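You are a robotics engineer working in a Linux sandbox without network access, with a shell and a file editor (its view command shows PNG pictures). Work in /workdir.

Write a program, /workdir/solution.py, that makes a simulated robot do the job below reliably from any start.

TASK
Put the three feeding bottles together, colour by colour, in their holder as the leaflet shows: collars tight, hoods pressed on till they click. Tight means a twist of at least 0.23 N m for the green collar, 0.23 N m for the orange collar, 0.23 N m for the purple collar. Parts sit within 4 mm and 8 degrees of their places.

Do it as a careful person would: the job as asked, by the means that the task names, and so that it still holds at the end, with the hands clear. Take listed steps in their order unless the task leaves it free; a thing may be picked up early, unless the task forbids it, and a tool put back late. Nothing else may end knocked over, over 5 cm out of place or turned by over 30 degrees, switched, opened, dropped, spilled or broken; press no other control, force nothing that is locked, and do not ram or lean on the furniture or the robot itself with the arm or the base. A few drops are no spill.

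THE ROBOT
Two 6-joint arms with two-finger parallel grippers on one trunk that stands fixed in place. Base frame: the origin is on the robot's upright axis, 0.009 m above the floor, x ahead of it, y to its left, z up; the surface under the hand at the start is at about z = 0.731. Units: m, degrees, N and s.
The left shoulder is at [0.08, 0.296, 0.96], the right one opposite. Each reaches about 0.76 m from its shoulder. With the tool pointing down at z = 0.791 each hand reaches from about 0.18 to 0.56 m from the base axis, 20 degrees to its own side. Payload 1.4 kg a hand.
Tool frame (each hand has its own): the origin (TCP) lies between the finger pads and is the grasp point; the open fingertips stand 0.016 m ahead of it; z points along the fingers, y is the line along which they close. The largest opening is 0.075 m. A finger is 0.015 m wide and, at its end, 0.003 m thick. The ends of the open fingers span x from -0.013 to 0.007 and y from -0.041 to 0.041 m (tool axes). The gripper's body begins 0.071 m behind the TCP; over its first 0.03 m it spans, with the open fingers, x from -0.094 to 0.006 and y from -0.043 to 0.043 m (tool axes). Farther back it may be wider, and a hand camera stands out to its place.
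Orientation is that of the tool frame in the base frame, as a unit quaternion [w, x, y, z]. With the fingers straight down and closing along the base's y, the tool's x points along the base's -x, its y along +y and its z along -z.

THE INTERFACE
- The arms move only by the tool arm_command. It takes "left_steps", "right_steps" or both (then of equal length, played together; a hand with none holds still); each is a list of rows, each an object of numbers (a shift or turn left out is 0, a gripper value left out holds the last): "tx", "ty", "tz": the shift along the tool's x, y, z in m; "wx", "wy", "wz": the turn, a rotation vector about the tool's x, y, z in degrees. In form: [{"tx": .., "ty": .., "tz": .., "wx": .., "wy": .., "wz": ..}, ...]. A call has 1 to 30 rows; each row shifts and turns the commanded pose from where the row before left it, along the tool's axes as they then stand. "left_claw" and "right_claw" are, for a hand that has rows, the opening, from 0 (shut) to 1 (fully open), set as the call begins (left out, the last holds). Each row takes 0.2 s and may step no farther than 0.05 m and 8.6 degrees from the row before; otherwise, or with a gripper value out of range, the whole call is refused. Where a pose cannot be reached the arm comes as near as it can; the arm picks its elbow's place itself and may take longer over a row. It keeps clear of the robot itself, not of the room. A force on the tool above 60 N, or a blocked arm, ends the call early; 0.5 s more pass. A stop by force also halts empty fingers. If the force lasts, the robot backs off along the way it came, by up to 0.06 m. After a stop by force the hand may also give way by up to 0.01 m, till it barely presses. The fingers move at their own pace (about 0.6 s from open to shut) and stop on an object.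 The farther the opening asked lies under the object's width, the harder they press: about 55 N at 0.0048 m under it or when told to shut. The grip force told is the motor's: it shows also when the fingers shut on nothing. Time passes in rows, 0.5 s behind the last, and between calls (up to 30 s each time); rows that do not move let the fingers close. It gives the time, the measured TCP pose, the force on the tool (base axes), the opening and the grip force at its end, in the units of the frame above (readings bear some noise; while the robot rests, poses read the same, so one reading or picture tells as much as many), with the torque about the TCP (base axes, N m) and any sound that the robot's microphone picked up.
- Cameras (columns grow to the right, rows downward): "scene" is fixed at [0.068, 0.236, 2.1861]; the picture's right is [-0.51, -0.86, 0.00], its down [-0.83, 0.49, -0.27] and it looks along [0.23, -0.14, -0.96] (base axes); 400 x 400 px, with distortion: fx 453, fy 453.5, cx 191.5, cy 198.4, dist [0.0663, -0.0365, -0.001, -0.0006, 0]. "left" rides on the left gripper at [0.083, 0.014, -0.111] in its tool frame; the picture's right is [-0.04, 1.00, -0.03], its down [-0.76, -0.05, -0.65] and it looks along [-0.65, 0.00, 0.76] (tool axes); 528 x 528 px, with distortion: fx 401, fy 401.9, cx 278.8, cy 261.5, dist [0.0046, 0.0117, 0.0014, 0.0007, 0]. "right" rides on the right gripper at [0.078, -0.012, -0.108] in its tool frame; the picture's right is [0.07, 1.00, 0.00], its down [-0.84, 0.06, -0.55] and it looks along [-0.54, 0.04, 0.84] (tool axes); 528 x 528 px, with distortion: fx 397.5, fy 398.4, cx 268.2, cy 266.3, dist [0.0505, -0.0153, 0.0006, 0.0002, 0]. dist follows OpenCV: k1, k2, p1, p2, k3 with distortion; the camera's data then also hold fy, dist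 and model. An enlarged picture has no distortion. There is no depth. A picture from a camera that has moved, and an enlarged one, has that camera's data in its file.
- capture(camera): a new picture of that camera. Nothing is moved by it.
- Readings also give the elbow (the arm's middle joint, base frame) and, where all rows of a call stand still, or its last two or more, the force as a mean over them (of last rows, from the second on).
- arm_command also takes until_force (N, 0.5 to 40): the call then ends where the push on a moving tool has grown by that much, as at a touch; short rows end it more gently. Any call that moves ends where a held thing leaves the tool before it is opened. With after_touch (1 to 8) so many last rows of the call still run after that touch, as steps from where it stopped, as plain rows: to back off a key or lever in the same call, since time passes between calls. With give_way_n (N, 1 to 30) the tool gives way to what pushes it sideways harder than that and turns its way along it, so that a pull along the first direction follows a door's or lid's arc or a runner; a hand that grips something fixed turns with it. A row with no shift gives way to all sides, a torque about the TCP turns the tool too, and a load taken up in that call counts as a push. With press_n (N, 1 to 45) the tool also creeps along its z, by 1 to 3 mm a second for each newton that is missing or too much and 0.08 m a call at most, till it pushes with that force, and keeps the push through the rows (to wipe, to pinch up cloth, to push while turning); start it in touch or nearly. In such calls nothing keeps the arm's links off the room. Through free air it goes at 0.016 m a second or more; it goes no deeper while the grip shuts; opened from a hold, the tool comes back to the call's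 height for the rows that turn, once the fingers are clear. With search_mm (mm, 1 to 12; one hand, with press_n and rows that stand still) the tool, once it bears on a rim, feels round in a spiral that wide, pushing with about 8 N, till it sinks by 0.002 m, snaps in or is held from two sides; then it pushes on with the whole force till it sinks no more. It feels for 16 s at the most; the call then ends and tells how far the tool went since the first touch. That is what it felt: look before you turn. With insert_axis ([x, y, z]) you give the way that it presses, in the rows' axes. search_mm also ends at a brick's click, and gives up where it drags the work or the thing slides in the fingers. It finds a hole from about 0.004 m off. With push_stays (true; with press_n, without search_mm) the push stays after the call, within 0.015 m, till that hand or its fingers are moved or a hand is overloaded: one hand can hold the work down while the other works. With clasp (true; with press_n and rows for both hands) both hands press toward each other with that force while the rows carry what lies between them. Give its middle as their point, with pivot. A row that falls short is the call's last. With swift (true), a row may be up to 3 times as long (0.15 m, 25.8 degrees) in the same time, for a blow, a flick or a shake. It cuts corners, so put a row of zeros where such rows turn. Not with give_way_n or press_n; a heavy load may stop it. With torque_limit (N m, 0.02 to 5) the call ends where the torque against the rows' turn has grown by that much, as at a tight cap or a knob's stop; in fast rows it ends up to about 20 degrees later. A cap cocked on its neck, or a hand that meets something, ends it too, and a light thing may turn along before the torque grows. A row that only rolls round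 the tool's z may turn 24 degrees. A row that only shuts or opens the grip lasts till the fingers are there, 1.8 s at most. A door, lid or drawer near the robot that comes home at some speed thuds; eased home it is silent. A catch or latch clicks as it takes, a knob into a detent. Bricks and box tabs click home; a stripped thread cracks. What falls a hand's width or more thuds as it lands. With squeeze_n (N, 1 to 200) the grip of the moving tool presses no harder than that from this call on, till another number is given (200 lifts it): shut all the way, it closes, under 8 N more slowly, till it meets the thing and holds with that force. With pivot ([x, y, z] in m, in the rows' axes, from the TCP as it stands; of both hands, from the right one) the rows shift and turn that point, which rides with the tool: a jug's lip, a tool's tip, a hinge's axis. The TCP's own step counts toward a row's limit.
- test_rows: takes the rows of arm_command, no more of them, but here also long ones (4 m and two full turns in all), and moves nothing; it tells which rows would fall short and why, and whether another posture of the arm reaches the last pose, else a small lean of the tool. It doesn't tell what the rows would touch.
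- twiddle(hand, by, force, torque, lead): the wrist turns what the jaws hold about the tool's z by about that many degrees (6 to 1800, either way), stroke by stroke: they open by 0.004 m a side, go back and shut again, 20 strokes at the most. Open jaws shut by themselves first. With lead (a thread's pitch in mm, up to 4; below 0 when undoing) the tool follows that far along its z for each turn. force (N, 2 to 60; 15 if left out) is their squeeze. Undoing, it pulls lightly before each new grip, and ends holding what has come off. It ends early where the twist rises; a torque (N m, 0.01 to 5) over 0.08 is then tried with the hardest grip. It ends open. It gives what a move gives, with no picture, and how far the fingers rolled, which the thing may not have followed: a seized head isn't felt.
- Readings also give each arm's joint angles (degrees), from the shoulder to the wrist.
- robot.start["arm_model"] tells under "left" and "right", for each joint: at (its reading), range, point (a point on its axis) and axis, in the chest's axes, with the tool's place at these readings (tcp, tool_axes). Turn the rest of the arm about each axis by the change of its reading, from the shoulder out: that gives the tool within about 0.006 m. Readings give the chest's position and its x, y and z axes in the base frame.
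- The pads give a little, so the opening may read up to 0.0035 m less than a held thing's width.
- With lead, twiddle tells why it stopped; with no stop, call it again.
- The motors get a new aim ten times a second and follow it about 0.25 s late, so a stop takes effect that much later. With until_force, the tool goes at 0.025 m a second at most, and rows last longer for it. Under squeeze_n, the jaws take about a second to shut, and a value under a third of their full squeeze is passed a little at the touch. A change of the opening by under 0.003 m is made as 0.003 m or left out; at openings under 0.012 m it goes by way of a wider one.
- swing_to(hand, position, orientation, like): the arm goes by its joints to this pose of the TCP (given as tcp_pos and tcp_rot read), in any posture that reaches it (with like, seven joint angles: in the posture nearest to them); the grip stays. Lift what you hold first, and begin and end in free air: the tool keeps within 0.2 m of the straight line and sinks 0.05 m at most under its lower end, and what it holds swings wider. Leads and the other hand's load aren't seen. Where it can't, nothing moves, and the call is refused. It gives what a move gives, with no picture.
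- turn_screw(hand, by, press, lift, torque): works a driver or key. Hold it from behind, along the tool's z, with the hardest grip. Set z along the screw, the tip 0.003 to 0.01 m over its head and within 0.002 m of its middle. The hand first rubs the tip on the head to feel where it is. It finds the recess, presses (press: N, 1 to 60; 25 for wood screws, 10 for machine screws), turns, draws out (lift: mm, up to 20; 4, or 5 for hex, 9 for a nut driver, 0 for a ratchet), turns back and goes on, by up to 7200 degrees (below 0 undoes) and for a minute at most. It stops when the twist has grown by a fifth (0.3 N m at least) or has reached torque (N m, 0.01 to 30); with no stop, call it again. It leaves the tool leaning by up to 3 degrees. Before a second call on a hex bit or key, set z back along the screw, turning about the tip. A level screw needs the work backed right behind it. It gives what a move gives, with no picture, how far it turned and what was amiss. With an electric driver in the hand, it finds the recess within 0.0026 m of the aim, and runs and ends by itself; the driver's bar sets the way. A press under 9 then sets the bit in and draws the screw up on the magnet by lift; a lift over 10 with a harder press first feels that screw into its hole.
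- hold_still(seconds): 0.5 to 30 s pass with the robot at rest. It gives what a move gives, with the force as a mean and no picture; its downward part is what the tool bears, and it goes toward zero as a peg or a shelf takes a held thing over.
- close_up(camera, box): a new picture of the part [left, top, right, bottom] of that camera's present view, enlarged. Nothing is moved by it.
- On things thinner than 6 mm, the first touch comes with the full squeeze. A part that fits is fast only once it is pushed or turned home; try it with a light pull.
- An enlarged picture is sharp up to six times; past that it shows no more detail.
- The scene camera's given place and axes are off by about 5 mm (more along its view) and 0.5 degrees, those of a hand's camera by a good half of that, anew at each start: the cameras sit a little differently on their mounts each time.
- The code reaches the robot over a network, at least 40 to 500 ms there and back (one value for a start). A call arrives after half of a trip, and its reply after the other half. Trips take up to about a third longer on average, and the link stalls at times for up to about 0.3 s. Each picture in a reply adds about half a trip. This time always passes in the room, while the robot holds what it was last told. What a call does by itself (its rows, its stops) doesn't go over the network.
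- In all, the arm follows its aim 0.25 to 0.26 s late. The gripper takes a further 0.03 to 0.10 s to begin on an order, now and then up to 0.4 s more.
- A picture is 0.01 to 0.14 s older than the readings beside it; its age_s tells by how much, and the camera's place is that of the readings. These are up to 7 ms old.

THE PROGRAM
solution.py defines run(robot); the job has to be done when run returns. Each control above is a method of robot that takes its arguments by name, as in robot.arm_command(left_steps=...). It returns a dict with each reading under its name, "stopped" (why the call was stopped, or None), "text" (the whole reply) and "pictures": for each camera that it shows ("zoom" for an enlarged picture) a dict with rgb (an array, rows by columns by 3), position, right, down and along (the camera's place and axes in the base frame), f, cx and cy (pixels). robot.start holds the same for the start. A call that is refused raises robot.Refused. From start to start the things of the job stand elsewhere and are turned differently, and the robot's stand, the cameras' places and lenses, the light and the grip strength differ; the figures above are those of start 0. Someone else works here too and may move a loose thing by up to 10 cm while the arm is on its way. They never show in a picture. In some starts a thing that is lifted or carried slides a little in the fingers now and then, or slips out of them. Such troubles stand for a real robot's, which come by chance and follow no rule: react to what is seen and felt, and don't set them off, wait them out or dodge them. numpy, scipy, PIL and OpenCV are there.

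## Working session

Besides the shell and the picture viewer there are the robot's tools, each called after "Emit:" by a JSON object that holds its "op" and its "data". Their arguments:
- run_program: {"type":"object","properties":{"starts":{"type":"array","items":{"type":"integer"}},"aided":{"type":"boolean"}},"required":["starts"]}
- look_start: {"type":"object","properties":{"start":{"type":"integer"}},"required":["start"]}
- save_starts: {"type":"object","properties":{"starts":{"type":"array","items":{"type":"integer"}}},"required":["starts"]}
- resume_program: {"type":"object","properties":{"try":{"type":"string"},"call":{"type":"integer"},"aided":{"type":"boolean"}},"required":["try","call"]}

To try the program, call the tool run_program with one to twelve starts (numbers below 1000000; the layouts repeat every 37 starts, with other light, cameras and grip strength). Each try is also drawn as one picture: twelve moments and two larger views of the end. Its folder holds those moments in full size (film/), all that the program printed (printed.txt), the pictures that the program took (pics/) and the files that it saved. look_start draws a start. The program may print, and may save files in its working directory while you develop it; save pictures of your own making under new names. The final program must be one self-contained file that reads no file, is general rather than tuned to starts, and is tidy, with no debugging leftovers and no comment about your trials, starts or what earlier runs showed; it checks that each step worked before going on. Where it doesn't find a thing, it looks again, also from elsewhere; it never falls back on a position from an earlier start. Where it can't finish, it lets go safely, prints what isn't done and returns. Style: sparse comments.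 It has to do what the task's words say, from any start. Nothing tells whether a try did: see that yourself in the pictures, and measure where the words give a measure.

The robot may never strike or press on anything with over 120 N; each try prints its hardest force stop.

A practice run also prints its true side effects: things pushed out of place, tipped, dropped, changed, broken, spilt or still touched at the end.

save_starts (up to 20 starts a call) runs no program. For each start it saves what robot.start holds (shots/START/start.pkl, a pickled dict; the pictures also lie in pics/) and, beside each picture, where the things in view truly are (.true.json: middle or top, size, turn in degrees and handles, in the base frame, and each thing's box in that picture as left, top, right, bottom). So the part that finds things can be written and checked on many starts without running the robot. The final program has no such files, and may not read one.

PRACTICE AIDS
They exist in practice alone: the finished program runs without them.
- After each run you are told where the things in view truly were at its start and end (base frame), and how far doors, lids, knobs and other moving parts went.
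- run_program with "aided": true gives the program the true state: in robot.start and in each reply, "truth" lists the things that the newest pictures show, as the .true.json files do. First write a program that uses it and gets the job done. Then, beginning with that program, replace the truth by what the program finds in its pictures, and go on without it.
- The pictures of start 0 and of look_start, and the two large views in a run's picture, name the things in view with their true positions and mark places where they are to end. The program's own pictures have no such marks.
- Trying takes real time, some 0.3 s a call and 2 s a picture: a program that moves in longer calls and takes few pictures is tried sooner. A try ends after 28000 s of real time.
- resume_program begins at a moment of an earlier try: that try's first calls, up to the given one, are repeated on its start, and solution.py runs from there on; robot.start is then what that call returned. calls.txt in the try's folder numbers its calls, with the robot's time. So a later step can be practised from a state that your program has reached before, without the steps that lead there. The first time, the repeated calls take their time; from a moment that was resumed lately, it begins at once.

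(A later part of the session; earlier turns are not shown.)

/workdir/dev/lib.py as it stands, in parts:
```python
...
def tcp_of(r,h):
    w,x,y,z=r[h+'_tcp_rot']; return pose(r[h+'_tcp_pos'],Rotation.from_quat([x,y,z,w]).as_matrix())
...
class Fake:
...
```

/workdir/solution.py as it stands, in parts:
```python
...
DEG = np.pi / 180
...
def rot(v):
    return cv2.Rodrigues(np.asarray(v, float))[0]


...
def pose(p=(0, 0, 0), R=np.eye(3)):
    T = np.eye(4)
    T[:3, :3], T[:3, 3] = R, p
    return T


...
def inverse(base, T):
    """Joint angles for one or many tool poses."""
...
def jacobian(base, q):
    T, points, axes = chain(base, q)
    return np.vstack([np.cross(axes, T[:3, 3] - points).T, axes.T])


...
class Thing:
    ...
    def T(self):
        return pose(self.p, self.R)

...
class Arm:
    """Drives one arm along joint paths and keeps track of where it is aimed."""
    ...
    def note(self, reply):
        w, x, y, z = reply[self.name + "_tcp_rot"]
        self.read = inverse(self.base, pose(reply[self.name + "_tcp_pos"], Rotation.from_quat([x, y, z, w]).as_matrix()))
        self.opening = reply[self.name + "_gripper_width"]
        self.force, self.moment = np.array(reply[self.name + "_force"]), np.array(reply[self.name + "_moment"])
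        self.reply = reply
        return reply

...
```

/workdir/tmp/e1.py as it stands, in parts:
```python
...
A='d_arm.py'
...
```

View /workdir/runs/026_start12/film.png

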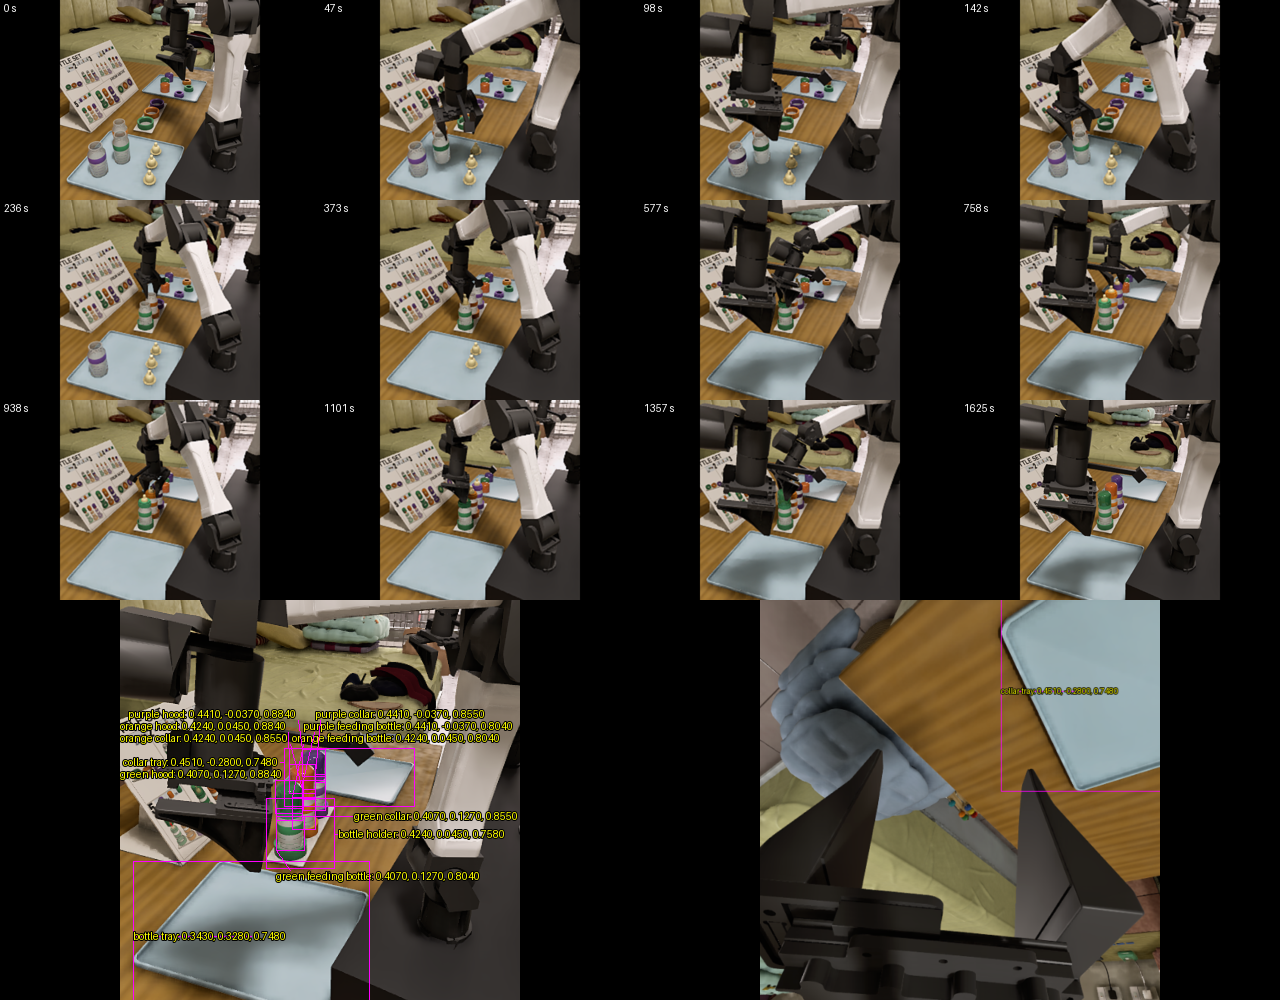

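```bash
cd /workdir; ls -l --time-style=full-iso solution.py runs/026_start*/film.png runs/025_start12/film.png | awk '{print $7,$9}'; cd dev; cat > fr.py <<'EOF'
from lib import *
for d in sys.argv[1:]:
    start,n0,calls=pickle.load(open(f'/workdir/runs/{d}/calls.pkl','rb'))
    for h in('left','right'):
        arm=Arm(Fake(start),h); cmd=tcp_of(start,h); free=[]; tw=[]
        for i,(name,k,r) in enumerate(calls):
            if name=='swing_to' and k['hand']==h: w,x,y,z=k['orientation']; cmd=pose(k['position'],Rotation.from_quat([x,y,z,w]).as_matrix())
            if name=='arm_command' and h+'_steps' in k:
                for row in k[h+'_steps']:
                    v=np.array(list(row.values())); cmd=cmd@pose(v[:3],rot(v[3:]*DEG))
                arm.note(r); lag=inverse(arm.base,cmd)-arm.read; tau=-jacobian(arm.base,arm.read).T@np.r_[arm.force,arm.moment]
                (tw if arm.force[2]>30 else free if r[h+'_finger_force']<1 else []).append(np.r_[lag,tau])
        for nm,A in(('free',np.array(free)),('hard',np.array(tw))):
            if len(A)>5: print(d,h,nm,len(A),'k',[round(float(A[:,j]@A[:,6+j]/(A[:,j]@A[:,j])),1) for j in range(6)],'j6 lag',np.percentile(np.abs(A[:,5])/DEG,[50,90]),'tau6 at big lag',np.mean((A[:,11]*np.sign(A[:,5]))[np.abs(A[:,5])>=np.percentile(np.abs(A[:,5]),85)]).round(3),'fit',np.polyfit(A[:,5],A[:,11],1))
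EOF
python3 fr.py 026_start12 026_start20 026_start36; cd ..; ./T 026_start36 273 391 | grep " T " | sed 's/\[0[^]]*\]//g' | cut -c1-150
```

```text
00:00:00.000000000 runs/025_start12/film.png
00:00:00.000000000 runs/026_start0/film.png
00:00:00.000000000 runs/026_start12/film.png
00:00:00.000000000 runs/026_start19/film.png
00:00:00.000000000 runs/026_start20/film.png
00:00:00.000000000 runs/026_start36/film.png
00:00:00.000000000 runs/026_start7/film.png
01:01:28.276873106 solution.py
026_start12 left free 86 k [7.6, -6.7, 24.4, 5.0, 0.9, 2.6] j6 lag [0.113 0.825] tau6 at big lag 0.043 fit [ 2.606 -0.003]
026_start12 left hard 30 k [-29.6, 80.7, 75.3, 109.2, 11.3, 9.0] j6 lag [2.97  3.243] tau6 at big lag 0.497 fit [9.143 0.006]
026_start12 right free 92 k [10.6, -1.1, 29.3, -0.3, 3.1, 2.5] j6 lag [0.141 0.925] tau6 at big lag 0.053 fit [2.601 0.008]
026_start12 right hard 12 k [5.9, 83.5, 80.7, 13.4, 11.5, 6.3] j6 lag [2.792 3.051] tau6 at big lag 0.351 fit [10.243  0.188]
026_start20 left free 237 k [11.9, -7.0, 34.8, -3.1, -0.9, 2.4] j6 lag [0.16 1.07] tau6 at big lag 0.042 fit [2.372 0.   ]
026_start20 left hard 38 k [5.9, 75.4, 76.9, 2.3, 10.5, 9.1] j6 lag [1.506 3.346] tau6 at big lag 0.511 fit [ 8.86  -0.009]
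026_start20 right free 43 k [6.0, -15.9, 43.1, 9.5, 0.1, 3.2] j6 lag [0.768 1.135] tau6 at big lag 0.095 fit [ 3.238 -0.004]
026_start36 left free 87 k [15.9, -10.8, 28.5, -9.2, -3.6, 3.9] j6 lag [0.103 0.829] tau6 at big lag 0.069 fit [ 3.911 -0.009]
026_start36 left hard 30 k [-58.5, 79.9, 76.7, 67.8, 7.5, 8.3] j6 lag [2.879 3.084] tau6 at big lag 0.471 fit [10.58   0.107]
026_start36 right free 99 k [9.4, -3.1, 30.3, -6.4, -0.2, 2.7] j6 lag [0.124 1.018] tau6 at big lag 0.055 fit [ 2.744 -0.004]
026_start36 right hard 18 k [-30.9, 82.6, 81.0, 27.2, 8.5, 7.0] j6 lag [2.588 2.684] tau6 at big lag 0.33 fit [8.887 0.08 ]
[286 708.1] T holder  z0.741 yaw-92.0 tilt0 bottle  z0.75 yaw-111.0 tilt0 collar  z0.849 yaw39.0 tilt0 
[296 733.9] T holder  z0.741 yaw-92.0 tilt0 bottle  z0.75 yaw-113.0 tilt0 collar  z0.847 yaw-82.0 tilt0 
[304 753.9] T holder  z0.741 yaw-92.0 tilt0 bottle  z0.75 yaw-115.0 tilt0 collar  z0.846 yaw158.0 tilt0 
[312 773.9] T holder  z0.741 yaw-92.0 tilt0 bottle  z0.75 yaw-117.0 tilt0 collar  z0.844 yaw39.0 tilt0 
[327 809.0] T holder  z0.741 yaw-92.0 tilt0 bottle  z0.75 yaw-128.0 tilt0 collar  z0.843 yaw-81.0 tilt0 
[341 841.0] T holder  z0.741 yaw-92.0 tilt0 bottle  z0.75 yaw114.0 tilt0 collar  z0.843 yaw159.0 tilt0 
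[357 878.6] T holder  z0.741 yaw-92.0 tilt0 bottle  z0.75 yaw-6.0 tilt0 collar  z0.843 yaw39.0 tilt0 
[373 915.4] T holder  z0.741 yaw-92.0 tilt0 bottle  z0.75 yaw-126.0 tilt0 collar  z0.843 yaw-80.0 tilt0 
[389 951.7] T holder  z0.741 yaw-93.0 tilt0 bottle  z0.75 yaw116.0 tilt0 collar  z0.843 yaw160.0 tilt0 
```

```bash
cd /workdir; ls; wc -l src/*; cat build.sh; ls runs | tail -12
```

```text
L
T
__pycache__
build.sh
dev
pics
runs
shots
solution.py
src
start0
tmp
  123 src/a_geometry.py
  298 src/b_vision.py
  277 src/c_world.py
  180 src/d_arm.py
  263 src/e_look.py
  361 src/f_job.py
 1502 total
#!/bin/bash
# ./build.sh final | dev [experiment.py]
cd /workdir
if [ "$1" = final ]; then cat src/*.py | grep -v '#DEV' > solution.py
else cat src/*.py dev/hooks.py $2 > solution.py; fi
python3 -m py_compile solution.py
025_start9
026_start0
026_start12
026_start19
026_start20
026_start36
026_start7
toy0
toy12
toy19
toy20
toy7
```

```bash
cd /workdir; cat src/f_job.py
```

```text
# ---------------------------------------------------------------- handling

KINDS = ("bottle", "nipple", "collar", "hood")
GRIP_HEIGHT = {"bottle": 0.092, "nipple": 0.018, "collar": 0.0105, "hood": 0.025}
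GRIP_WIDTH = {"bottle": 0.0382, "nipple": 0.0256, "collar": 0.0484, "hood": 0.0481}
SQUEEZE = {"bottle": 35, "nipple": 12, "collar": 200, "hood": 35}
SEAT = {"bottle": 0.0, "nipple": 0.096, "collar": 0.0935, "hood": 0.1024}
HOVER = {"bottle": 0.032, "nipple": 0.016, "collar": 0.054, "hood": 0.045}
SCREWED_DOWN = 0.088
TIGHT = 0.23


class Job(Cell):
    holder_lost = False

    def grip(self, kind, tilt):
        """The pose in the tool frame of a thing that is taken with the fingers leaning by tilt degrees."""
        return inv(pose(UP * GRIP_HEIGHT[kind] * self.world.scale, attitude(0, tilt * DEG)) @ pose(-PAD))

    def gape(self, thing):
        return min(OPEN, GRIP_WIDTH[thing.kind] * self.world.scale + 0.022)

    def stances(self, arm, thing, held, p, hover, turns):
        """Tool poses that have a thing upright at p, with their joints' room and their clearance."""
        bearing = np.arctan2(*(p - arm.base)[1::-1])
        lead = np.arctan2(*inv(held)[1::-1, 1]) - np.pi / 2
        T = np.array([pose(p, rot(UP * (bearing + a * DEG - lead))) @ inv(held) for a in turns])
        above = np.array([pose(UP * h) @ T for h in (0, hover / 2, hover)])
        ignore = [t for t in self.world.things if t is thing or flat(t.p, p) < 0.01]
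        return (T, slack(arm.cal.joints(above)).min(0) / DEG,
                self.clearance(arm, above, self.gape(thing), ignore).min(0))

    def stance(self, arm, thing, held, p):
        turns = np.arange(-100, 101, 10)
        T, room, gap = self.stances(arm, thing, held, p, 0.06, turns)
        cost = (turns / 50) ** 2 + (np.maximum(14 - room, 0) / 5) ** 2 + (np.maximum(0.012 - gap, 0) / 0.003) ** 2
        cost[(room < 0) | (gap < -0.002)] = np.inf
        return cost.min(), T[np.argmin(cost)]

    def plan(self, thing, start, end):
        """The cost, arm and grip of the easiest way to take a thing from one place to another."""
        options = []
        for arm in self.arms:
            for tilt in range(-5, 56, 5):
                held = self.grip(thing.kind, tilt)
                cost = (tilt / 20) ** 2 + self.stance(arm, thing, held, start)[0]
                options.append((cost + (self.stance(arm, thing, held, end)[0] if cost < np.inf else 0), arm, held))
        return min(options, key=lambda o: o[0])

    def hover(self, arm, thing, held, p, height):
        cost, T = self.stance(arm, thing, held, p)
        log('hover', arm.name, thing, p, cost, arm.cal.joints(T) / DEG)  #DEV
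        if cost == np.inf:
            raise Trouble(f"the {arm.name} arm can't get there with the {thing}")
        self.park(self.other(arm))
        self.go(arm, pose(UP * (height + 0.02)) @ T, None if arm.load else self.gape(thing))
        arm.glide(pose(UP * height) @ T, 0.008)
        return (T @ held)[:3, :3]

    def rise(self, arm, height):
        arm.glide(pose(UP * height) @ arm.tool, 0.012)

    def shut(self, arm, thing):
        width = GRIP_WIDTH[thing.kind] * self.world.scale
        for _ in range(2):
            arm.jaws(0, SQUEEZE[thing.kind])
            st(arm, f'shut {width:.4f}')  #DEV
            if width - (0.012 if thing.kind == "nipple" else 0.004) < arm.opening < width + 0.004:
                return
        raise Trouble(f"the {thing} wasn't gripped right")

    def pick(self, arm, thing, held):
        height = (thing.shape.height - GRIP_HEIGHT[thing.kind]) * self.world.scale + 0.025
        R = self.hover(arm, thing, held, thing.p, height)
        self.look(arm)
        if not self.sight(arm, [thing]):
            self.world.remove(thing)
            raise Trouble(f"the {thing} isn't where it was")
        T = pose(thing.p, R) @ inv(held)
        arm.glide(pose(UP * 0.012) @ T, 0.006)
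        arm.settle(T)
        self.world.loosen([thing])
        self.shut(arm, thing)
        grip = inv(arm.tool) @ pose(thing.p, R)
        self.snap(arm); keep(self, arm, thing, grip)  #DEV
        self.world.remove(thing)
        arm.load = Load(thing, centred(grip))
        self.rise(arm, 0.04)

    def regard_load(self, arm, view):
        """Sees how the thing now lies in the fingers."""
        thing, was, mount, s = arm.load.thing, arm.load.T, arm.cal.mount, self.world.scale
        keep(self, arm, thing, was)  #DEV
        picture = view.picture.squashed(mount[1, :3], 0.8 if thing.kind == "nipple" else 1)

        def fitted(across, down, turn):
            T = inv(mount) @ turned(was, np.array([0, turn * DEG, 0]), PAD) @ pose([across, 0, -down])
            T[:3, 3] = np.linalg.solve(picture.warp, T[:3, 3]) / s
            match = picture.fit(thing.shape, None, T, lean=0.08)
            return match.quality, mount @ pose(picture.warp @ match.T[:3, 3] * s, match.T[:3, :3])

        quality, T = fitted(0, 0, 0)
        log('held', thing, quality, (T[:3, 3] - was[:3, 3]) * 1000, swing(was[:3, 2], T[:3, 2]) / DEG)  #DEV
        if quality < 0.6:
            best = max((fitted(x, z, turn) for x in (-0.004, 0, 0.004) for z in (-0.003, 0, 0.003, 0.006, 0.009)
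                        for turn in (-10, 0, 10)), key=lambda f: f[0])
            quality, T = best if best[0] > quality + 0.12 else (quality, T)
            log('held search', best[0], (best[1][:3, 3] - was[:3, 3]) * 1000, swing(was[:3, 2], best[1][:3, 2]) / DEG)  #DEV
        if quality > 0.45:
            arm.load = Load(thing, centred(T))

    def lower(self, arm, where, height, marks=()):
        """Brings the load down till it bears on its place, which where() tells, and gives the tool's pose there."""
        thing = arm.load.thing
        R = self.hover(arm, thing, arm.load.T, where(), height + 0.008)
        self.regard_load(arm, self.look(arm))
        if marks and not self.sight(arm, marks):
            self.holder_lost = True
            raise Trouble(f"the place for the {thing} isn't where it was")
        p = where()
        T = pose(p, R) @ inv(arm.load.T)
        arm.glide(pose(UP * height) @ T)
        arm.settle(pose(UP * height) @ T, 0.002, 2)
        arm.settle(pose(UP * min(0.022, height / 2)) @ T, tries=2 if thing.kind == "nipple" else 1)
        arm.glide(T, 0.002)
        for size in (0, 0.002, 0.004):
            ring = [size * np.array([np.cos(a), np.sin(a), 0]) for a in np.arange(12 if size else 0) * 0.9]
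            path = [arm.aim_for(pose(d) @ T, -4 * UP, p) for d in ring + [np.zeros(3)]]
            arm.follow(arm.shaken(arm.ramp(path[0], 3) + path[1:]))
            st(arm, f'push {size}', T)  #DEV
            if (arm.tool @ arm.load.T)[2, 3] < p[2] + (0.003 if thing.kind == "hood" else 0.0018):
                return T
        self.snap(arm)  #DEV
        arm.glide(T)
        self.rise(arm, height)
        raise Trouble(f"the {thing} doesn't go down into its place")

    def release(self, arm, T):
        thing = arm.load.thing
        arm.glide(T)
        arm.load = None
        arm.jaws(self.gape(thing))
        self.rise(arm, (thing.shape.height - GRIP_HEIGHT[thing.kind]) + (0.05 if thing.kind == "collar" else 0.025))

    def spots(self):
        """Free places on the bare table between the trays."""
        bench, z = self.world.bench[:3, :3], self.world.height(TABLE)
        places = [np.r_[(self.aisle + bench @ [ahead, aside, 0])[:2], z]
                  for ahead in (0, -0.025, -0.05) for aside in (0, -0.04, 0.04)]
        return [p for p in places if all(flat(p, t.middle) > 0.09 for t in self.world.things)]

    def set_down(self, arm, p):
        thing = arm.load.thing
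        T = self.lower(arm, lambda: p, 0.016)
        self.world.put(thing, pose(p), TABLE)
        self.release(arm, T)
        self.look(arm)

    def seat(self, stack, kind):
        return stack[:2][-1].p + UP * SEAT[kind] * self.world.scale

    def fetch(self, stack, kind):
        """Takes up the next part for a stack; if one arm can't do it all, it first goes by way of the table."""
        free = [t for t in self.parts[kind] if t.colour in ("cream", stack[0].colour) and not any(t in s for s in self.stacks)]
        thing, end = min(free, key=lambda t: flat(t.p, self.left.base)), self.seat(stack, kind)
        cost, arm, held = self.plan(thing, thing.p, end)
        log('plan', thing, cost)  #DEV
        if cost > 9:
            ways = [(self.plan(thing, thing.p, p), self.plan(thing, p, end), p) for p in self.spots()]
            first, second, p = min(ways, key=lambda w: w[0][0] + w[1][0])
            log('relay', first[0], second[0], p)  #DEV
            if max(first[0], second[0]) + 3 < cost:
                self.pick(first[1], thing, first[2])
                self.set_down(first[1], p)
                cost, arm, held = self.plan(thing, thing.p, end)
        self.pick(arm, thing, held)
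        return arm

    def misfit(self, view, thing):
        """How well a part is seen on its stack, and how far it is off sideways, in height and in lean."""
        others = view.others(thing)
        match = max((view.picture.fit(thing.shape, colour, view.seen(pose(UP * up) @ thing.T), others, 0.05)
                     for colour in (None, thing.colour) for up in (0, 0.003, -0.003)), key=lambda m: m.quality)
        T, eye = view.placed(match.T), view.camera[:3, 3]
        sight = unit(apply(T, thing.shape.middle) - eye)
        aside, up, deep = np.linalg.solve(np.c_[unit(np.cross(UP, sight)), UP, sight], apply(T, thing.shape.middle) - thing.middle)
        log('misfit', thing, match.quality, match.shown, np.array([aside, up, deep]) * 1000, swing(UP, T[:3, 2]) / DEG)  #DEV
        return match.quality, abs(aside), up, np.arccos(min(T[2, 2], 1))

    def marks(self, stack):
        return stack[:0:-1] or stack + [t for s in self.stacks for t in s]

    def install(self, stack, kind):
        world = self.world
        arm = next((a for a in self.arms if a.load), None) or self.fetch(stack, kind)
        thing = arm.load.thing
        T = self.lower(arm, lambda: self.seat(stack, kind), HOVER[kind] * world.scale, self.marks(stack))
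        if kind == "hood":
            self.click(arm, T)
        if kind == "bottle":
            world.put(thing, stack[0].T, HOLDER)
        else:
            world.mount(thing, stack[1], SEAT[kind])
            world.loosen([thing])
        stack.append(thing)
        self.release(arm, T)
        self.misfit(self.look(arm), thing)

    def click(self, arm, T):
        arm.jaws(0)
        for force in (10, 16, 24, 32, 40, 48):
            reply = arm.follow(arm.ramp(arm.pressing(T, force), 4))
            st(arm, f'press {force}', T)  #DEV
            if heard(reply, "snap", "click"):
                break
        arm.follow(arm.ramp(arm.pressing(T, 3), 5))

    def wrench_plan(self, collar, p):
        """The arm, tool pose and range of turns that suit screwing at p."""
        options, turns = [], np.arange(-60, 61, 5)
        for arm in self.arms:
            for tilt in range(0, 51, 5):
                T, room, gap = self.stances(arm, collar, self.grip("collar", tilt), p, 0.01, turns)
                entry = self.stance(arm, collar, self.grip("collar", tilt), p)[0] < np.inf
                ok = np.r_[False, (room > 8) & (gap > 0.002) & entry, False]
                for i, j in np.flatnonzero(np.diff(ok)).reshape(-1, 2):
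                    cost = ((tilt - 10) / 15) ** 2 + 200 / (turns[j - 1] - turns[i] + 1) + 30 * flat(p, arm.base)
                    options.append((cost, arm, tilt, turns[j - 1], turns[i]))
        if not options:
            raise Trouble(f"the {collar} is out of reach")
        return min(options, key=lambda o: o[0])[1:]

    def tighten(self, stack):
        world, (ring, bottle, _, collar) = self.world, stack[:4]
        rise = UP * (SCREWED_DOWN - 0.001) * world.scale
        arm, tilt, first, last = self.wrench_plan(collar, bottle.p + rise)
        log('wrench', arm.name, tilt, first, last, flat(bottle.p, arm.base))  #DEV
        held = self.grip("collar", tilt)
        self.hover(arm, collar, held, bottle.p + rise, 0.065)
        self.look(arm)
        if not self.sight(arm, self.marks(stack)):
            self.holder_lost = True
            raise Trouble(f"the {bottle} isn't where it was")
        T = self.stances(arm, collar, held, bottle.p + rise, 0, [0])[0][0]
        foot = bottle.p

        def at(turn, lean=0):
            A = turned(T, UP * turn * DEG, foot)
            return pose(UP * 0.023 * np.sin(abs(lean) * DEG)) @ turned(A, np.cross(UP, A[:3, 1]) * lean * DEG, foot + UP * 0.012)

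        def aim(turn, force, lean=0):
            if lean:
                return arm.aim_for(at(turn, lean), -UP * force, foot + at(turn)[:3, 1] * 0.023 * np.sign(lean))
            return arm.pressing(at(turn), force)

        def twist(a, b, force, lean=0, step=7):
            path = [aim(x, force, lean) for x in np.linspace(a, b, int(abs(a - b) / step) + 2)[1:]]
            arm.follow(path + path[-1:] * 2)
            st(arm, f'turn {b} f{force} l{lean}', at(b, lean))  #DEV
            return arm.moment[2]

        def wring(start, force, lean, goal):
            arm.follow(arm.ramp(aim(start, force), 10))
            if lean:
                arm.follow([aim(start, force, x) for x in np.linspace(0, lean, 8)[1:]])
            best = 0
            for x in range(start, last, -4):
                best = max(best, twist(x, x - 4, force, lean, 2))
                if best > goal + 0.05:
                    break
            if lean:
                arm.follow([aim(x - 4, force, y) for y in np.linspace(lean, 0, 8)[1:]])
            return best > goal, x - 4

        arm.glide(pose(UP * 0.03) @ at(first), 0.006)
        total, push, idle, tight = 0, 18, [], False
        stages = [(52, 0), (52, 0), (52, 0), (28, 7), (28, 9), (28, -9), (28, 11)]
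        while stages and not tight:
            arm.settle(at(first), 0.002)
            self.shut(arm, collar)
            arm.follow(arm.ramp(aim(first, push), 3))
            total += first - last - 3
            end = last + (20 if total > 540 else 0)
            idle.append(twist(first, end, push))
            if end > last:
                tight, end = wring(end, *stages.pop(0), TIGHT + 0.06 + max(0.04, min(idle[:3])))
            arm.follow(arm.ramp(aim(end, 2), 8 if total > 540 else 3))
            arm.glide(at(end))
            arm.jaws(self.gape(collar))
            view = self.snap(arm)
            collar.rise += self.misfit(view, collar)[2] - self.misfit(view, stack[2])[2]
            log('total', total, 'collar at', collar.rise / world.scale * 1000); brief(str(collar), collar.colour + ' feed', 'holder')  #DEV
            collar.rise = np.clip(collar.rise, 0.087 * world.scale, 0.095 * world.scale)
            if not tight:
                arm.follow(arm.shaken([arm.aim_for(at(x)) for x in np.linspace(end, first, int((first - end) / 10) + 2)[1:]]))
        world.mount(collar, bottle, SCREWED_DOWN)
        world.loosen([t for s in self.stacks for t in s])
        self.rise(arm, 0.065)
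        self.misfit(self.look(arm), collar)

    def recover(self):
        """Gets the hands clear and finds whatever has gone astray."""
        world = self.world
        for arm in self.arms:
            if arm.load:
                arm.follow([arm.aim] * 4)
                st(arm, 'recover'); self.snap(arm); brief(arm.load.thing.kind)  #DEV
                if arm.opening < 0.5 * GRIP_WIDTH[arm.load.thing.kind]:
                    world.put(arm.load.thing, arm.tool @ arm.load.T)
                    world.remove(arm.load.thing)
                    arm.load = None
            if not arm.load and arm.tool[2, 3] < world.height(TRAY) + 0.16:
                arm.jaws(max(0.05, min(OPEN, arm.opening + 0.02)))
                self.rise(arm, 0.06)
        for thing in self.lost([t for kind in KINDS for t in self.parts[kind]]):
            if not any(arm.load and arm.load.thing is thing for arm in self.arms):
                self.hunt(thing)
                if thing.level is None:
                    checkpoint(self, 'askew')  #DEV
                    raise RuntimeError("askew")

    def attempt(self, step, *details):
        for _ in range(4):
            try:
                return step(*details)
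            except Trouble as trouble:
                print(trouble)
                log('TROUBLE', trouble)  #DEV
                checkpoint(self, 'trouble')  #DEV
                self.recover()
        raise Trouble("gave up")

    def assemble(self):
        for i, kind in enumerate(KINDS):
            for stack in self.stacks:
                if len(stack) == i + 1:
                    self.attempt(self.install, stack, kind)
            checkpoint(self, kind)  #DEV
            if kind == "collar":
                for stack in self.stacks[::-1]:
                    self.attempt(self.tighten, stack)
                checkpoint(self, 'tight')  #DEV
        for arm in self.arms:
            self.park(arm)


def centred(T):
    """A held thing's pose, brought into the plane midway between the fingers."""
    return pose(T[:3, 3] * [1, 0, 1], rot(swing(T[:3, 2], unit(T[:3, 2] * [1, 0, 1]))) @ T[:3, :3])


def heard(reply, *sounds):
    return any(line.startswith("heard") and sound in line for line in reply["text"].split("\n") for sound in sounds)


def run(robot):
    job = Job(robot)
    job.survey()
    report(job)  #DEV
    checkpoint(job, 'survey')  #DEV
    job.assemble()
```

```bash
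cd /workdir; cat src/a_geometry.py src/c_world.py
```

```text
"""Assembles three feeding bottles in their holder: bottles, nipples, collars, hoods."""
import copy

import cv2
import numpy as np
from scipy.ndimage import gaussian_filter1d, uniform_filter1d
from scipy.spatial.transform import Rotation

DEG = np.pi / 180
UP = np.array([0.0, 0.0, 1.0])
COLOURS = ("green", "orange", "purple")


class Trouble(Exception):
    """A step did not work."""


# ---------------------------------------------------------------- geometry

def unit(v):
    return v / np.maximum(np.linalg.norm(v, axis=-1, keepdims=True), 1e-12)


def rot(v):
    return cv2.Rodrigues(np.asarray(v, float))[0]


def rotvec(R):
    return Rotation.from_matrix(R).as_rotvec()


def pose(p=(0, 0, 0), R=np.eye(3)):
    T = np.eye(4)
    T[:3, :3], T[:3, 3] = R, p
    return T


def inv(T):
    return pose(-T[:3, :3].T @ T[:3, 3], T[:3, :3].T)


def apply(T, X):
    return np.asarray(X) @ T[:3, :3].T + T[:3, 3]


def turned(T, w, about):
    """T turned by the rotation vector w about a point."""
    return pose(about - rot(w) @ about, rot(w)) @ T


def swing(a, b):
    """The shortest rotation vector that takes direction a to b."""
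    c = np.cross(a, b)
    n = np.linalg.norm(c)
    if n < 1e-9:
        return np.zeros(3) if a @ b > 0 else np.pi * unit(np.cross(a, [1, 0.3, 0]))
    return c / n * np.arctan2(n, a @ b)


def flat(a, b):
    return np.hypot(a[0] - b[0], a[1] - b[1])


# ---------------------------------------------------------------- kinematics

FLIP = np.diag([-1.0, 1.0, -1.0])
LINKS = np.array([[0, 0, 0], [0.02, 0, 0], [0, 0, 0.264], [0.245, 0, 0.06], [0, 0, -0.074], [0, 0, 0]])
AXES = np.eye(3)[[2, 1, 1, 1, 0, 2]]
ZERO = np.array([0, 0, 90, 90, 0, 0]) * DEG
TOOL = pose([-0.044, 0, -0.1663], FLIP)
LOW = np.array([-120, -60, 35, -85, -85, -115]) * DEG
HIGH = np.array([120, 110, 160, 86, 85, 115]) * DEG


def chain(base, q):
    """The tool pose, and a point and the direction of each joint's axis."""
    T, points, axes = pose(base), [], []
    for link, axis, angle in zip(LINKS, AXES, q - ZERO):
        T = T @ pose(link, rot(axis * angle))
        points.append(T[:3, 3])
        axes.append(T[:3, :3] @ axis)
    return T @ TOOL, np.array(points), np.array(axes)


def inverse(base, T):
    """Joint angles for one or many tool poses."""
    W = T @ inv(TOOL)
    x, y, z = np.moveaxis(W[..., :3, 3] - base, -1, 0)
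    yaw = np.arctan2(y, x)
    c, s = np.cos(yaw)[..., None], np.sin(yaw)[..., None]
    out, side = c * W[..., 0, :3] + s * W[..., 1, :3], c * W[..., 1, :3] - s * W[..., 0, :3]
    pitch = np.arctan2(out[..., 2], W[..., 2, 2])
    r = np.hypot(x, y) - LINKS[1, 0] - LINKS[4, 2] * np.sin(pitch)
    z = z - LINKS[4, 2] * np.cos(pitch)
    a, b = LINKS[2, 2], np.linalg.norm(LINKS[3])
    bend = np.arccos(np.clip((r * r + z * z - a * a - b * b) / (2 * a * b), -1, 1))
    shoulder = np.arctan2(r, z) - np.arctan2(b * np.sin(bend), a + b * np.cos(bend))
    elbow = bend + np.arctan2(LINKS[3, 2], LINKS[3, 0])
    return np.stack([yaw, shoulder, elbow, pitch + np.pi - shoulder - elbow,
                     -np.arcsin(np.clip(side[..., 2], -1, 1)), np.arctan2(side[..., 0], side[..., 1])], -1)


def slack(q):
    return np.minimum(q - LOW, HIGH - q).min(-1)


def jacobian(base, q):
    T, points, axes = chain(base, q)
    return np.vstack([np.cross(axes, T[:3, 3] - points).T, axes.T])


def gravity_torque(base, q):
    T, points, axes = chain(base, q)
    centres = np.vstack([(points[:-1] + points[1:]) / 2, apply(T, [-0.035, 0, -0.095])])
    weights = np.triu(np.ones((6, 6))) * [0, 12, 9, 4.5, 4, 6]
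    return -np.cross(axes, weights @ centres - weights.sum(1)[:, None] * points)[:, 2]


def attitude(heading, tilt, roll=0.0):
    """Fingers down, leaning forward by tilt toward the heading; they close level if roll is 0."""
    return rot(UP * heading) @ rot([0, -tilt, 0]) @ FLIP @ rot(UP * roll)


# ---------------------------------------------------------------- the map and the arms' true geometry

TRAY, TABLE, HOLDER = 0.0, -0.004, 0.0043
PLAY = np.array([0.2, 0.1, 0.08, 0.12, 0.15, 0.12]) * DEG


class Unknown:
    """Numbers to be estimated, with the spread of their prior."""

    def __init__(self, value, spread):
        self.x = np.array(value, float)
        self.prior, self.spread = self.x.copy(), np.array(spread, float)


class Thing:
    """A part or ring. With a level it stands upright and is a landmark; the parts on a bottle share its place."""

    def __init__(self, kind, colour):
        self.kind, self.colour, self.shape = kind, colour, SHAPES[kind]
        self.place, self.rise, self.R, self.level = None, 0.0, np.eye(3), None

    def __str__(self):
        return self.kind if self.kind == "nipple" else f"{self.colour} {self.kind}"

    @property
    def p(self):
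        return self.place.x + UP * self.rise

    @property
    def T(self):
        return pose(self.p, self.R)

    @property
    def middle(self):
        return apply(self.T, self.shape.middle)


class Calibration:
    """How an arm truly stands at given readings: joint offsets, base shift and turn, sag and camera mount."""

    def __init__(self, base, mount):
        self.base, self.given_mount, self.tips, self.casts = base, mount, [], []
        self.error = Unknown(np.zeros(20), np.r_[np.array([1, 1, 1.5, 3, 3, 3]) * DEG, [0.01] * 3,
                                                 np.array([0.4, 1.2, 0.2]) * DEG, np.array([0.04, 0.25]) * DEG,
                                                 [0.003] * 3, [0.4 * DEG] * 3])
        self.error.x[12:14] = self.error.prior[12:14] = np.array([0.05, 0.45]) * DEG

    def note_fingertips(self, shift, sure):
        if sure > 0.8 and np.abs(shift).max() < 0.012:
            self.tips.append(shift)
            self.error.prior[14:17] = np.median(self.tips, 0)
            self.error.spread[14:17] = 0.0006 if len(self.tips) > 2 else 0.002

    @property
    def mount(self):
        return pose(self.error.x[14:17], rot(self.error.x[17:20])) @ self.given_mount

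    @property
    def stand(self):
        return pose(self.error.x[6:9]) @ turned(np.eye(4), self.error.x[9:12], self.base)

    def loads(self, q):
        return gravity_torque(self.base, q)[:, None] * np.repeat(np.eye(2), 3, 0)

    def offsets(self, q):
        return self.error.x[:6] + self.loads(q) @ self.error.x[12:14]

    def tool(self, q):
        return self.stand @ chain(self.base, q + self.offsets(q))[0]

    def joints(self, T):
        """The readings at which the tool truly has the pose T (or each of many similar poses)."""
        q = inverse(self.base, inv(self.stand) @ T)
        return q - self.offsets(np.median(q.reshape(-1, 6), 0))

    def camera(self, q):
        """The camera's pose, and its shift and turn (own axes) by the errors and by the joints' play."""
        tool, points, axes = chain(self.base, q + self.offsets(q))
        C = tool @ self.mount

        def turn(axes, points):
            return np.c_[np.cross(axes, C[:3, 3] - points) @ C[:3, :3], axes @ C[:3, :3]].T

        def shift(axes):
            return np.c_[axes @ C[:3, :3], 0 * axes].T

        joints, own = turn(axes, points), tool[:3, :3].T
        return self.stand @ C, np.hstack([joints, shift(np.eye(3)), turn(np.eye(3), self.base),
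                                          joints @ self.loads(q), shift(own), turn(own, tool[:3, 3]), joints])


class View:
    """A picture with the posture that it was taken in and the landmarks matched in it."""

    def __init__(self, world, cal, pic, opening, load):
        self.world, self.cal, self.load = world, cal, load
        self.read = inverse(cal.base, camera_pose(pic) @ inv(cal.given_mount))
        cal.casts.append(colour_cast(pic["rgb"]))
        self.picture = Picture(pic, cal.mount, opening, np.median(cal.casts[:12], 0))
        self.play = Unknown(np.zeros(6), PLAY)
        self.matches, self.missed = {}, []

    @property
    def tool(self):
        return self.cal.tool(self.read + self.play.x)

    @property
    def camera(self):
        return self.tool @ self.cal.mount

    def seen(self, T):
        T = inv(self.camera) @ T
        return pose(T[:3, 3] / self.world.scale, T[:3, :3])

    def placed(self, T):
        return self.camera @ pose(T[:3, 3] * self.world.scale, T[:3, :3])

    def on_level(self, x, z):
        """Where the line of sight through x meets the height z."""
        C = self.camera
        d = C[:3, :3] @ unit(x)
        return C[:3, 3] + d * (z - C[2, 3]) / min(d[2], -0.05)

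    def standing(self, shape, x, level, R=np.eye(3)):
        """The pose of a shape that rests on a level, if its middle is seen toward x."""
        s = self.world.scale
        return pose(self.on_level(x, self.world.height(level) + shape.depth(R) * s) - R @ shape.middle * s, R)

    def others(self, but=None):
        held = [(self.load.thing.shape, self.tool @ self.load.T)] if self.load and self.load.thing is not but else []
        return [(shape, self.seen(T)) for shape, T in [(t.shape, t.T) for t in self.world.things if t is not but] + held]

    def explains(self, like, match, share=1.0):
        """Whether the colour of a match belongs to another thing that is known."""
        sight = unit(apply(match.T, like.shape.painted))
        return any(np.linalg.norm(np.cross(sight, apply(self.seen(t.T), t.shape.painted))) < share * t.shape.radius
                   for t in self.world.things if t.colour == like.colour)


class World:
    def __init__(self):
        self.common = Unknown([1.0, 0.745], [0.06, 0.02])
        self.things, self.views = [], []
        self.bench, self.surveyed = None, 0

    @property
    def scale(self):
        return self.common.x[0]

    def height(self, level):
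        return self.common.x[1] + level * self.scale

    def remove(self, thing):
        """Takes a thing off the map; the views so far keep it as it stood."""
        former = copy.copy(thing)
        for view in self.views:
            if thing in view.matches:
                view.matches[former] = view.matches.pop(thing)
        self.things = [t for t in self.things if t is not thing]

    def forget(self, thing):
        """Strikes out a thing that was seen by mistake."""
        for view in self.views:
            view.matches.pop(thing, None)
            view.missed = [t for t in view.missed if t is not thing]
        self.remove(thing)

    def put(self, thing, T, level=None, spread=0.002):
        self.remove(thing)
        thing.place, thing.rise, thing.level = Unknown(T[:3, 3], [spread] * 3), 0.0, level
        thing.R = T[:3, :3] if level is None else np.eye(3)
        self.things.append(thing)

    def mount(self, thing, bottle, rise):
        self.put(thing, bottle.T, bottle.level)
        thing.place, thing.rise = bottle.place, rise * self.scale

    def loosen(self, things):
        """Frees things that may have shifted a little from the views so far."""
        for place in dict.fromkeys(t.place for t in things):
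            fresh = Unknown(place.x, [0.003] * 3)
            for thing in [t for t in self.things if t.place is place]:
                self.remove(thing)
                thing.place = fresh
                self.things.append(thing)

    def adjust(self, rounds=2, tolerance=1.0):
        """Bundle adjustment of the landmarks, the scale and both arms over all views."""
        levels = {t.place: t.level for v in self.views for t in v.matches}
        unknowns = [self.common, *dict.fromkeys(v.cal.error for v in self.views), *levels,
                    *(v.play for v in self.views)]
        ends = np.cumsum([len(u.x) for u in unknowns])
        index = {u: np.arange(e - len(u.x), e) for u, e in zip(unknowns, ends)}
        for _ in range(rounds):
            H = np.diag(np.concatenate([u.spread ** -2 for u in unknowns]))
            g = np.concatenate([(u.x - u.prior) / u.spread ** 2 for u in unknowns])
            for place, level in levels.items():
                if level is None:
                    continue
                i = np.r_[index[place][2], 0, 1]
                J = np.array([1, -level, -1]) / 0.0003
                r = (place.x[2] - self.height(level)) / 0.0003
                w = 1 / (1 + (r / 4 / tolerance) ** 2)
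                H[np.ix_(i, i)] += w * np.outer(J, J)
                g[i] += w * J * r
            for v in self.views:
                C, moves = v.cal.camera(v.read + v.play.x)
                for t, match in v.matches.items():
                    T = inv(C) @ t.T
                    T[:3, 3] /= self.scale
                    r, J = v.picture.misses(match, T)
                    match.miss = np.sqrt(np.average(r * r, weights=match.w))
                    Hm, gm = normal_equations(J, r, match.w)
                    D = np.zeros((6, 30))
                    D[:3, :26] = np.cross(T[:3, 3], moves[3:].T).T - moves[:3] / self.scale
                    D[3:, :26] = -moves[3:]
                    D[:3, 26:] = np.c_[C[:3, :3].T, -T[:3, 3]] / self.scale
                    i = np.r_[index[v.cal.error], index[v.play], index[t.place], 0]
                    w = 0.5 / (1 + (match.miss / tolerance) ** 2)
                    H[np.ix_(i, i)] += w * D.T @ Hm @ D
                    g[i] += w * D.T @ gm
            step = np.linalg.solve(H, g)
            for u in unknowns:
                u.x = u.x - step[index[u]]

    def register(self, view, reach=10):
        """Matches the landmarks where they are expected in a view and adjusts everything to it."""
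        picture, things, others = view.picture, self.things, view.others()
        marks = [i for i, t in enumerate(things) if picture.visible(*others[i])[-1] > 0.25]
        if marks:
            total = sum(picture.scores(things[i].shape, things[i].colour, others[i][1], reach,
                                       others[:i] + others[i + 1:]) for i in marks)
            by = 2 * (np.array(cv2.minMaxLoc(cv2.GaussianBlur(total, (0, 0), reach / 12))[3]) - reach)
            turn = picture.shift(np.mean([unit(others[i][1][:3, 3]) for i in marks], 0), by * (total.max() > 0.03))
            others[:len(things)] = [(shape, turn @ T) for shape, T in others[:len(things)]]
        fits = {things[i]: picture.fit(things[i].shape, things[i].colour, others[i][1], others[:i] + others[i + 1:],
                                       reaches=(reach / 2, 3, 2, 2)) for i in marks}
        view.fits = fits  #DEV
        matches = {t: m for t, m in fits.items() if m.quality > 0.5 and m.quality * m.shown > 0.15}
        if view not in self.views:
            self.views.append(view)
        view.matches = matches
        self.adjust(1, 5)
        self.adjust(2)
        shifted = [t for t, m in matches.items() if m.miss > 0.9 and m.quality > 0.7]
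        if shifted and self.surveyed:
            view.matches = {}
            self.loosen(shifted)
            view.matches = matches
            self.adjust(1, 5)
            self.adjust(2)
        for v in self.views:
            v.matches = {t: m for t, m in v.matches.items() if m.miss < 1.5}
        view.missed = [t for t, m in fits.items() if m.quality < 0.45 and m.shown > 0.5]

    def sweep(self, view, thing, level, attitudes=(np.eye(3),), riders=()):
        """Searches a whole view for a thing; riders are shapes that stand on it, with their heights."""
        picture, shape, peaks, taken, found = view.picture, thing.shape, [], [], []
        grid = np.array([(u, v) for u in range(44, picture.size[0], 88) for v in range(44, picture.size[1], 88)])
        for T in (view.standing(shape, ray, level, R) for ray in picture.rays(grid) for R in attitudes):
            if flat(T[:3, 3], view.camera[:3, 3]) < 0.6:
                peaks += picture.peaks(shape, thing.colour, view.seen(T), 28, count=3)
        for score, T in sorted(peaks, key=lambda p: -p[0]):
            if score < 0.06 or len(taken) == 7 + 2 * len(attitudes):
                break
            if view.explains(thing, Match(T), 0.5):
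                continue
            T = view.standing(shape, apply(T, shape.middle), level, view.placed(T)[:3, :3])
            if all(flat(T[:3, 3], S[:3, 3]) > 0.012 or T[:3, 2] @ S[:3, 2] < 0.99 for S in taken):
                taken.append(T)
                others = [(rider, view.seen(pose(UP * rise) @ T)) for rider, rise in riders] + view.others()
                match = picture.fit(shape, thing.colour, view.seen(T), others, 0.04 if abs(T[2, 2]) > 0.99 else 0.2)
                T = view.standing(shape, apply(match.T, shape.middle), level, T[:3, :3])
                size = np.linalg.norm(view.seen(T)[:3, 3]) / np.linalg.norm(match.T[:3, 3])
                if match.quality > 0.5 and match.shown > (0.3 if riders else 0.5) and 0.85 < size < 1.17:
                    found.append(match)
        return found
```

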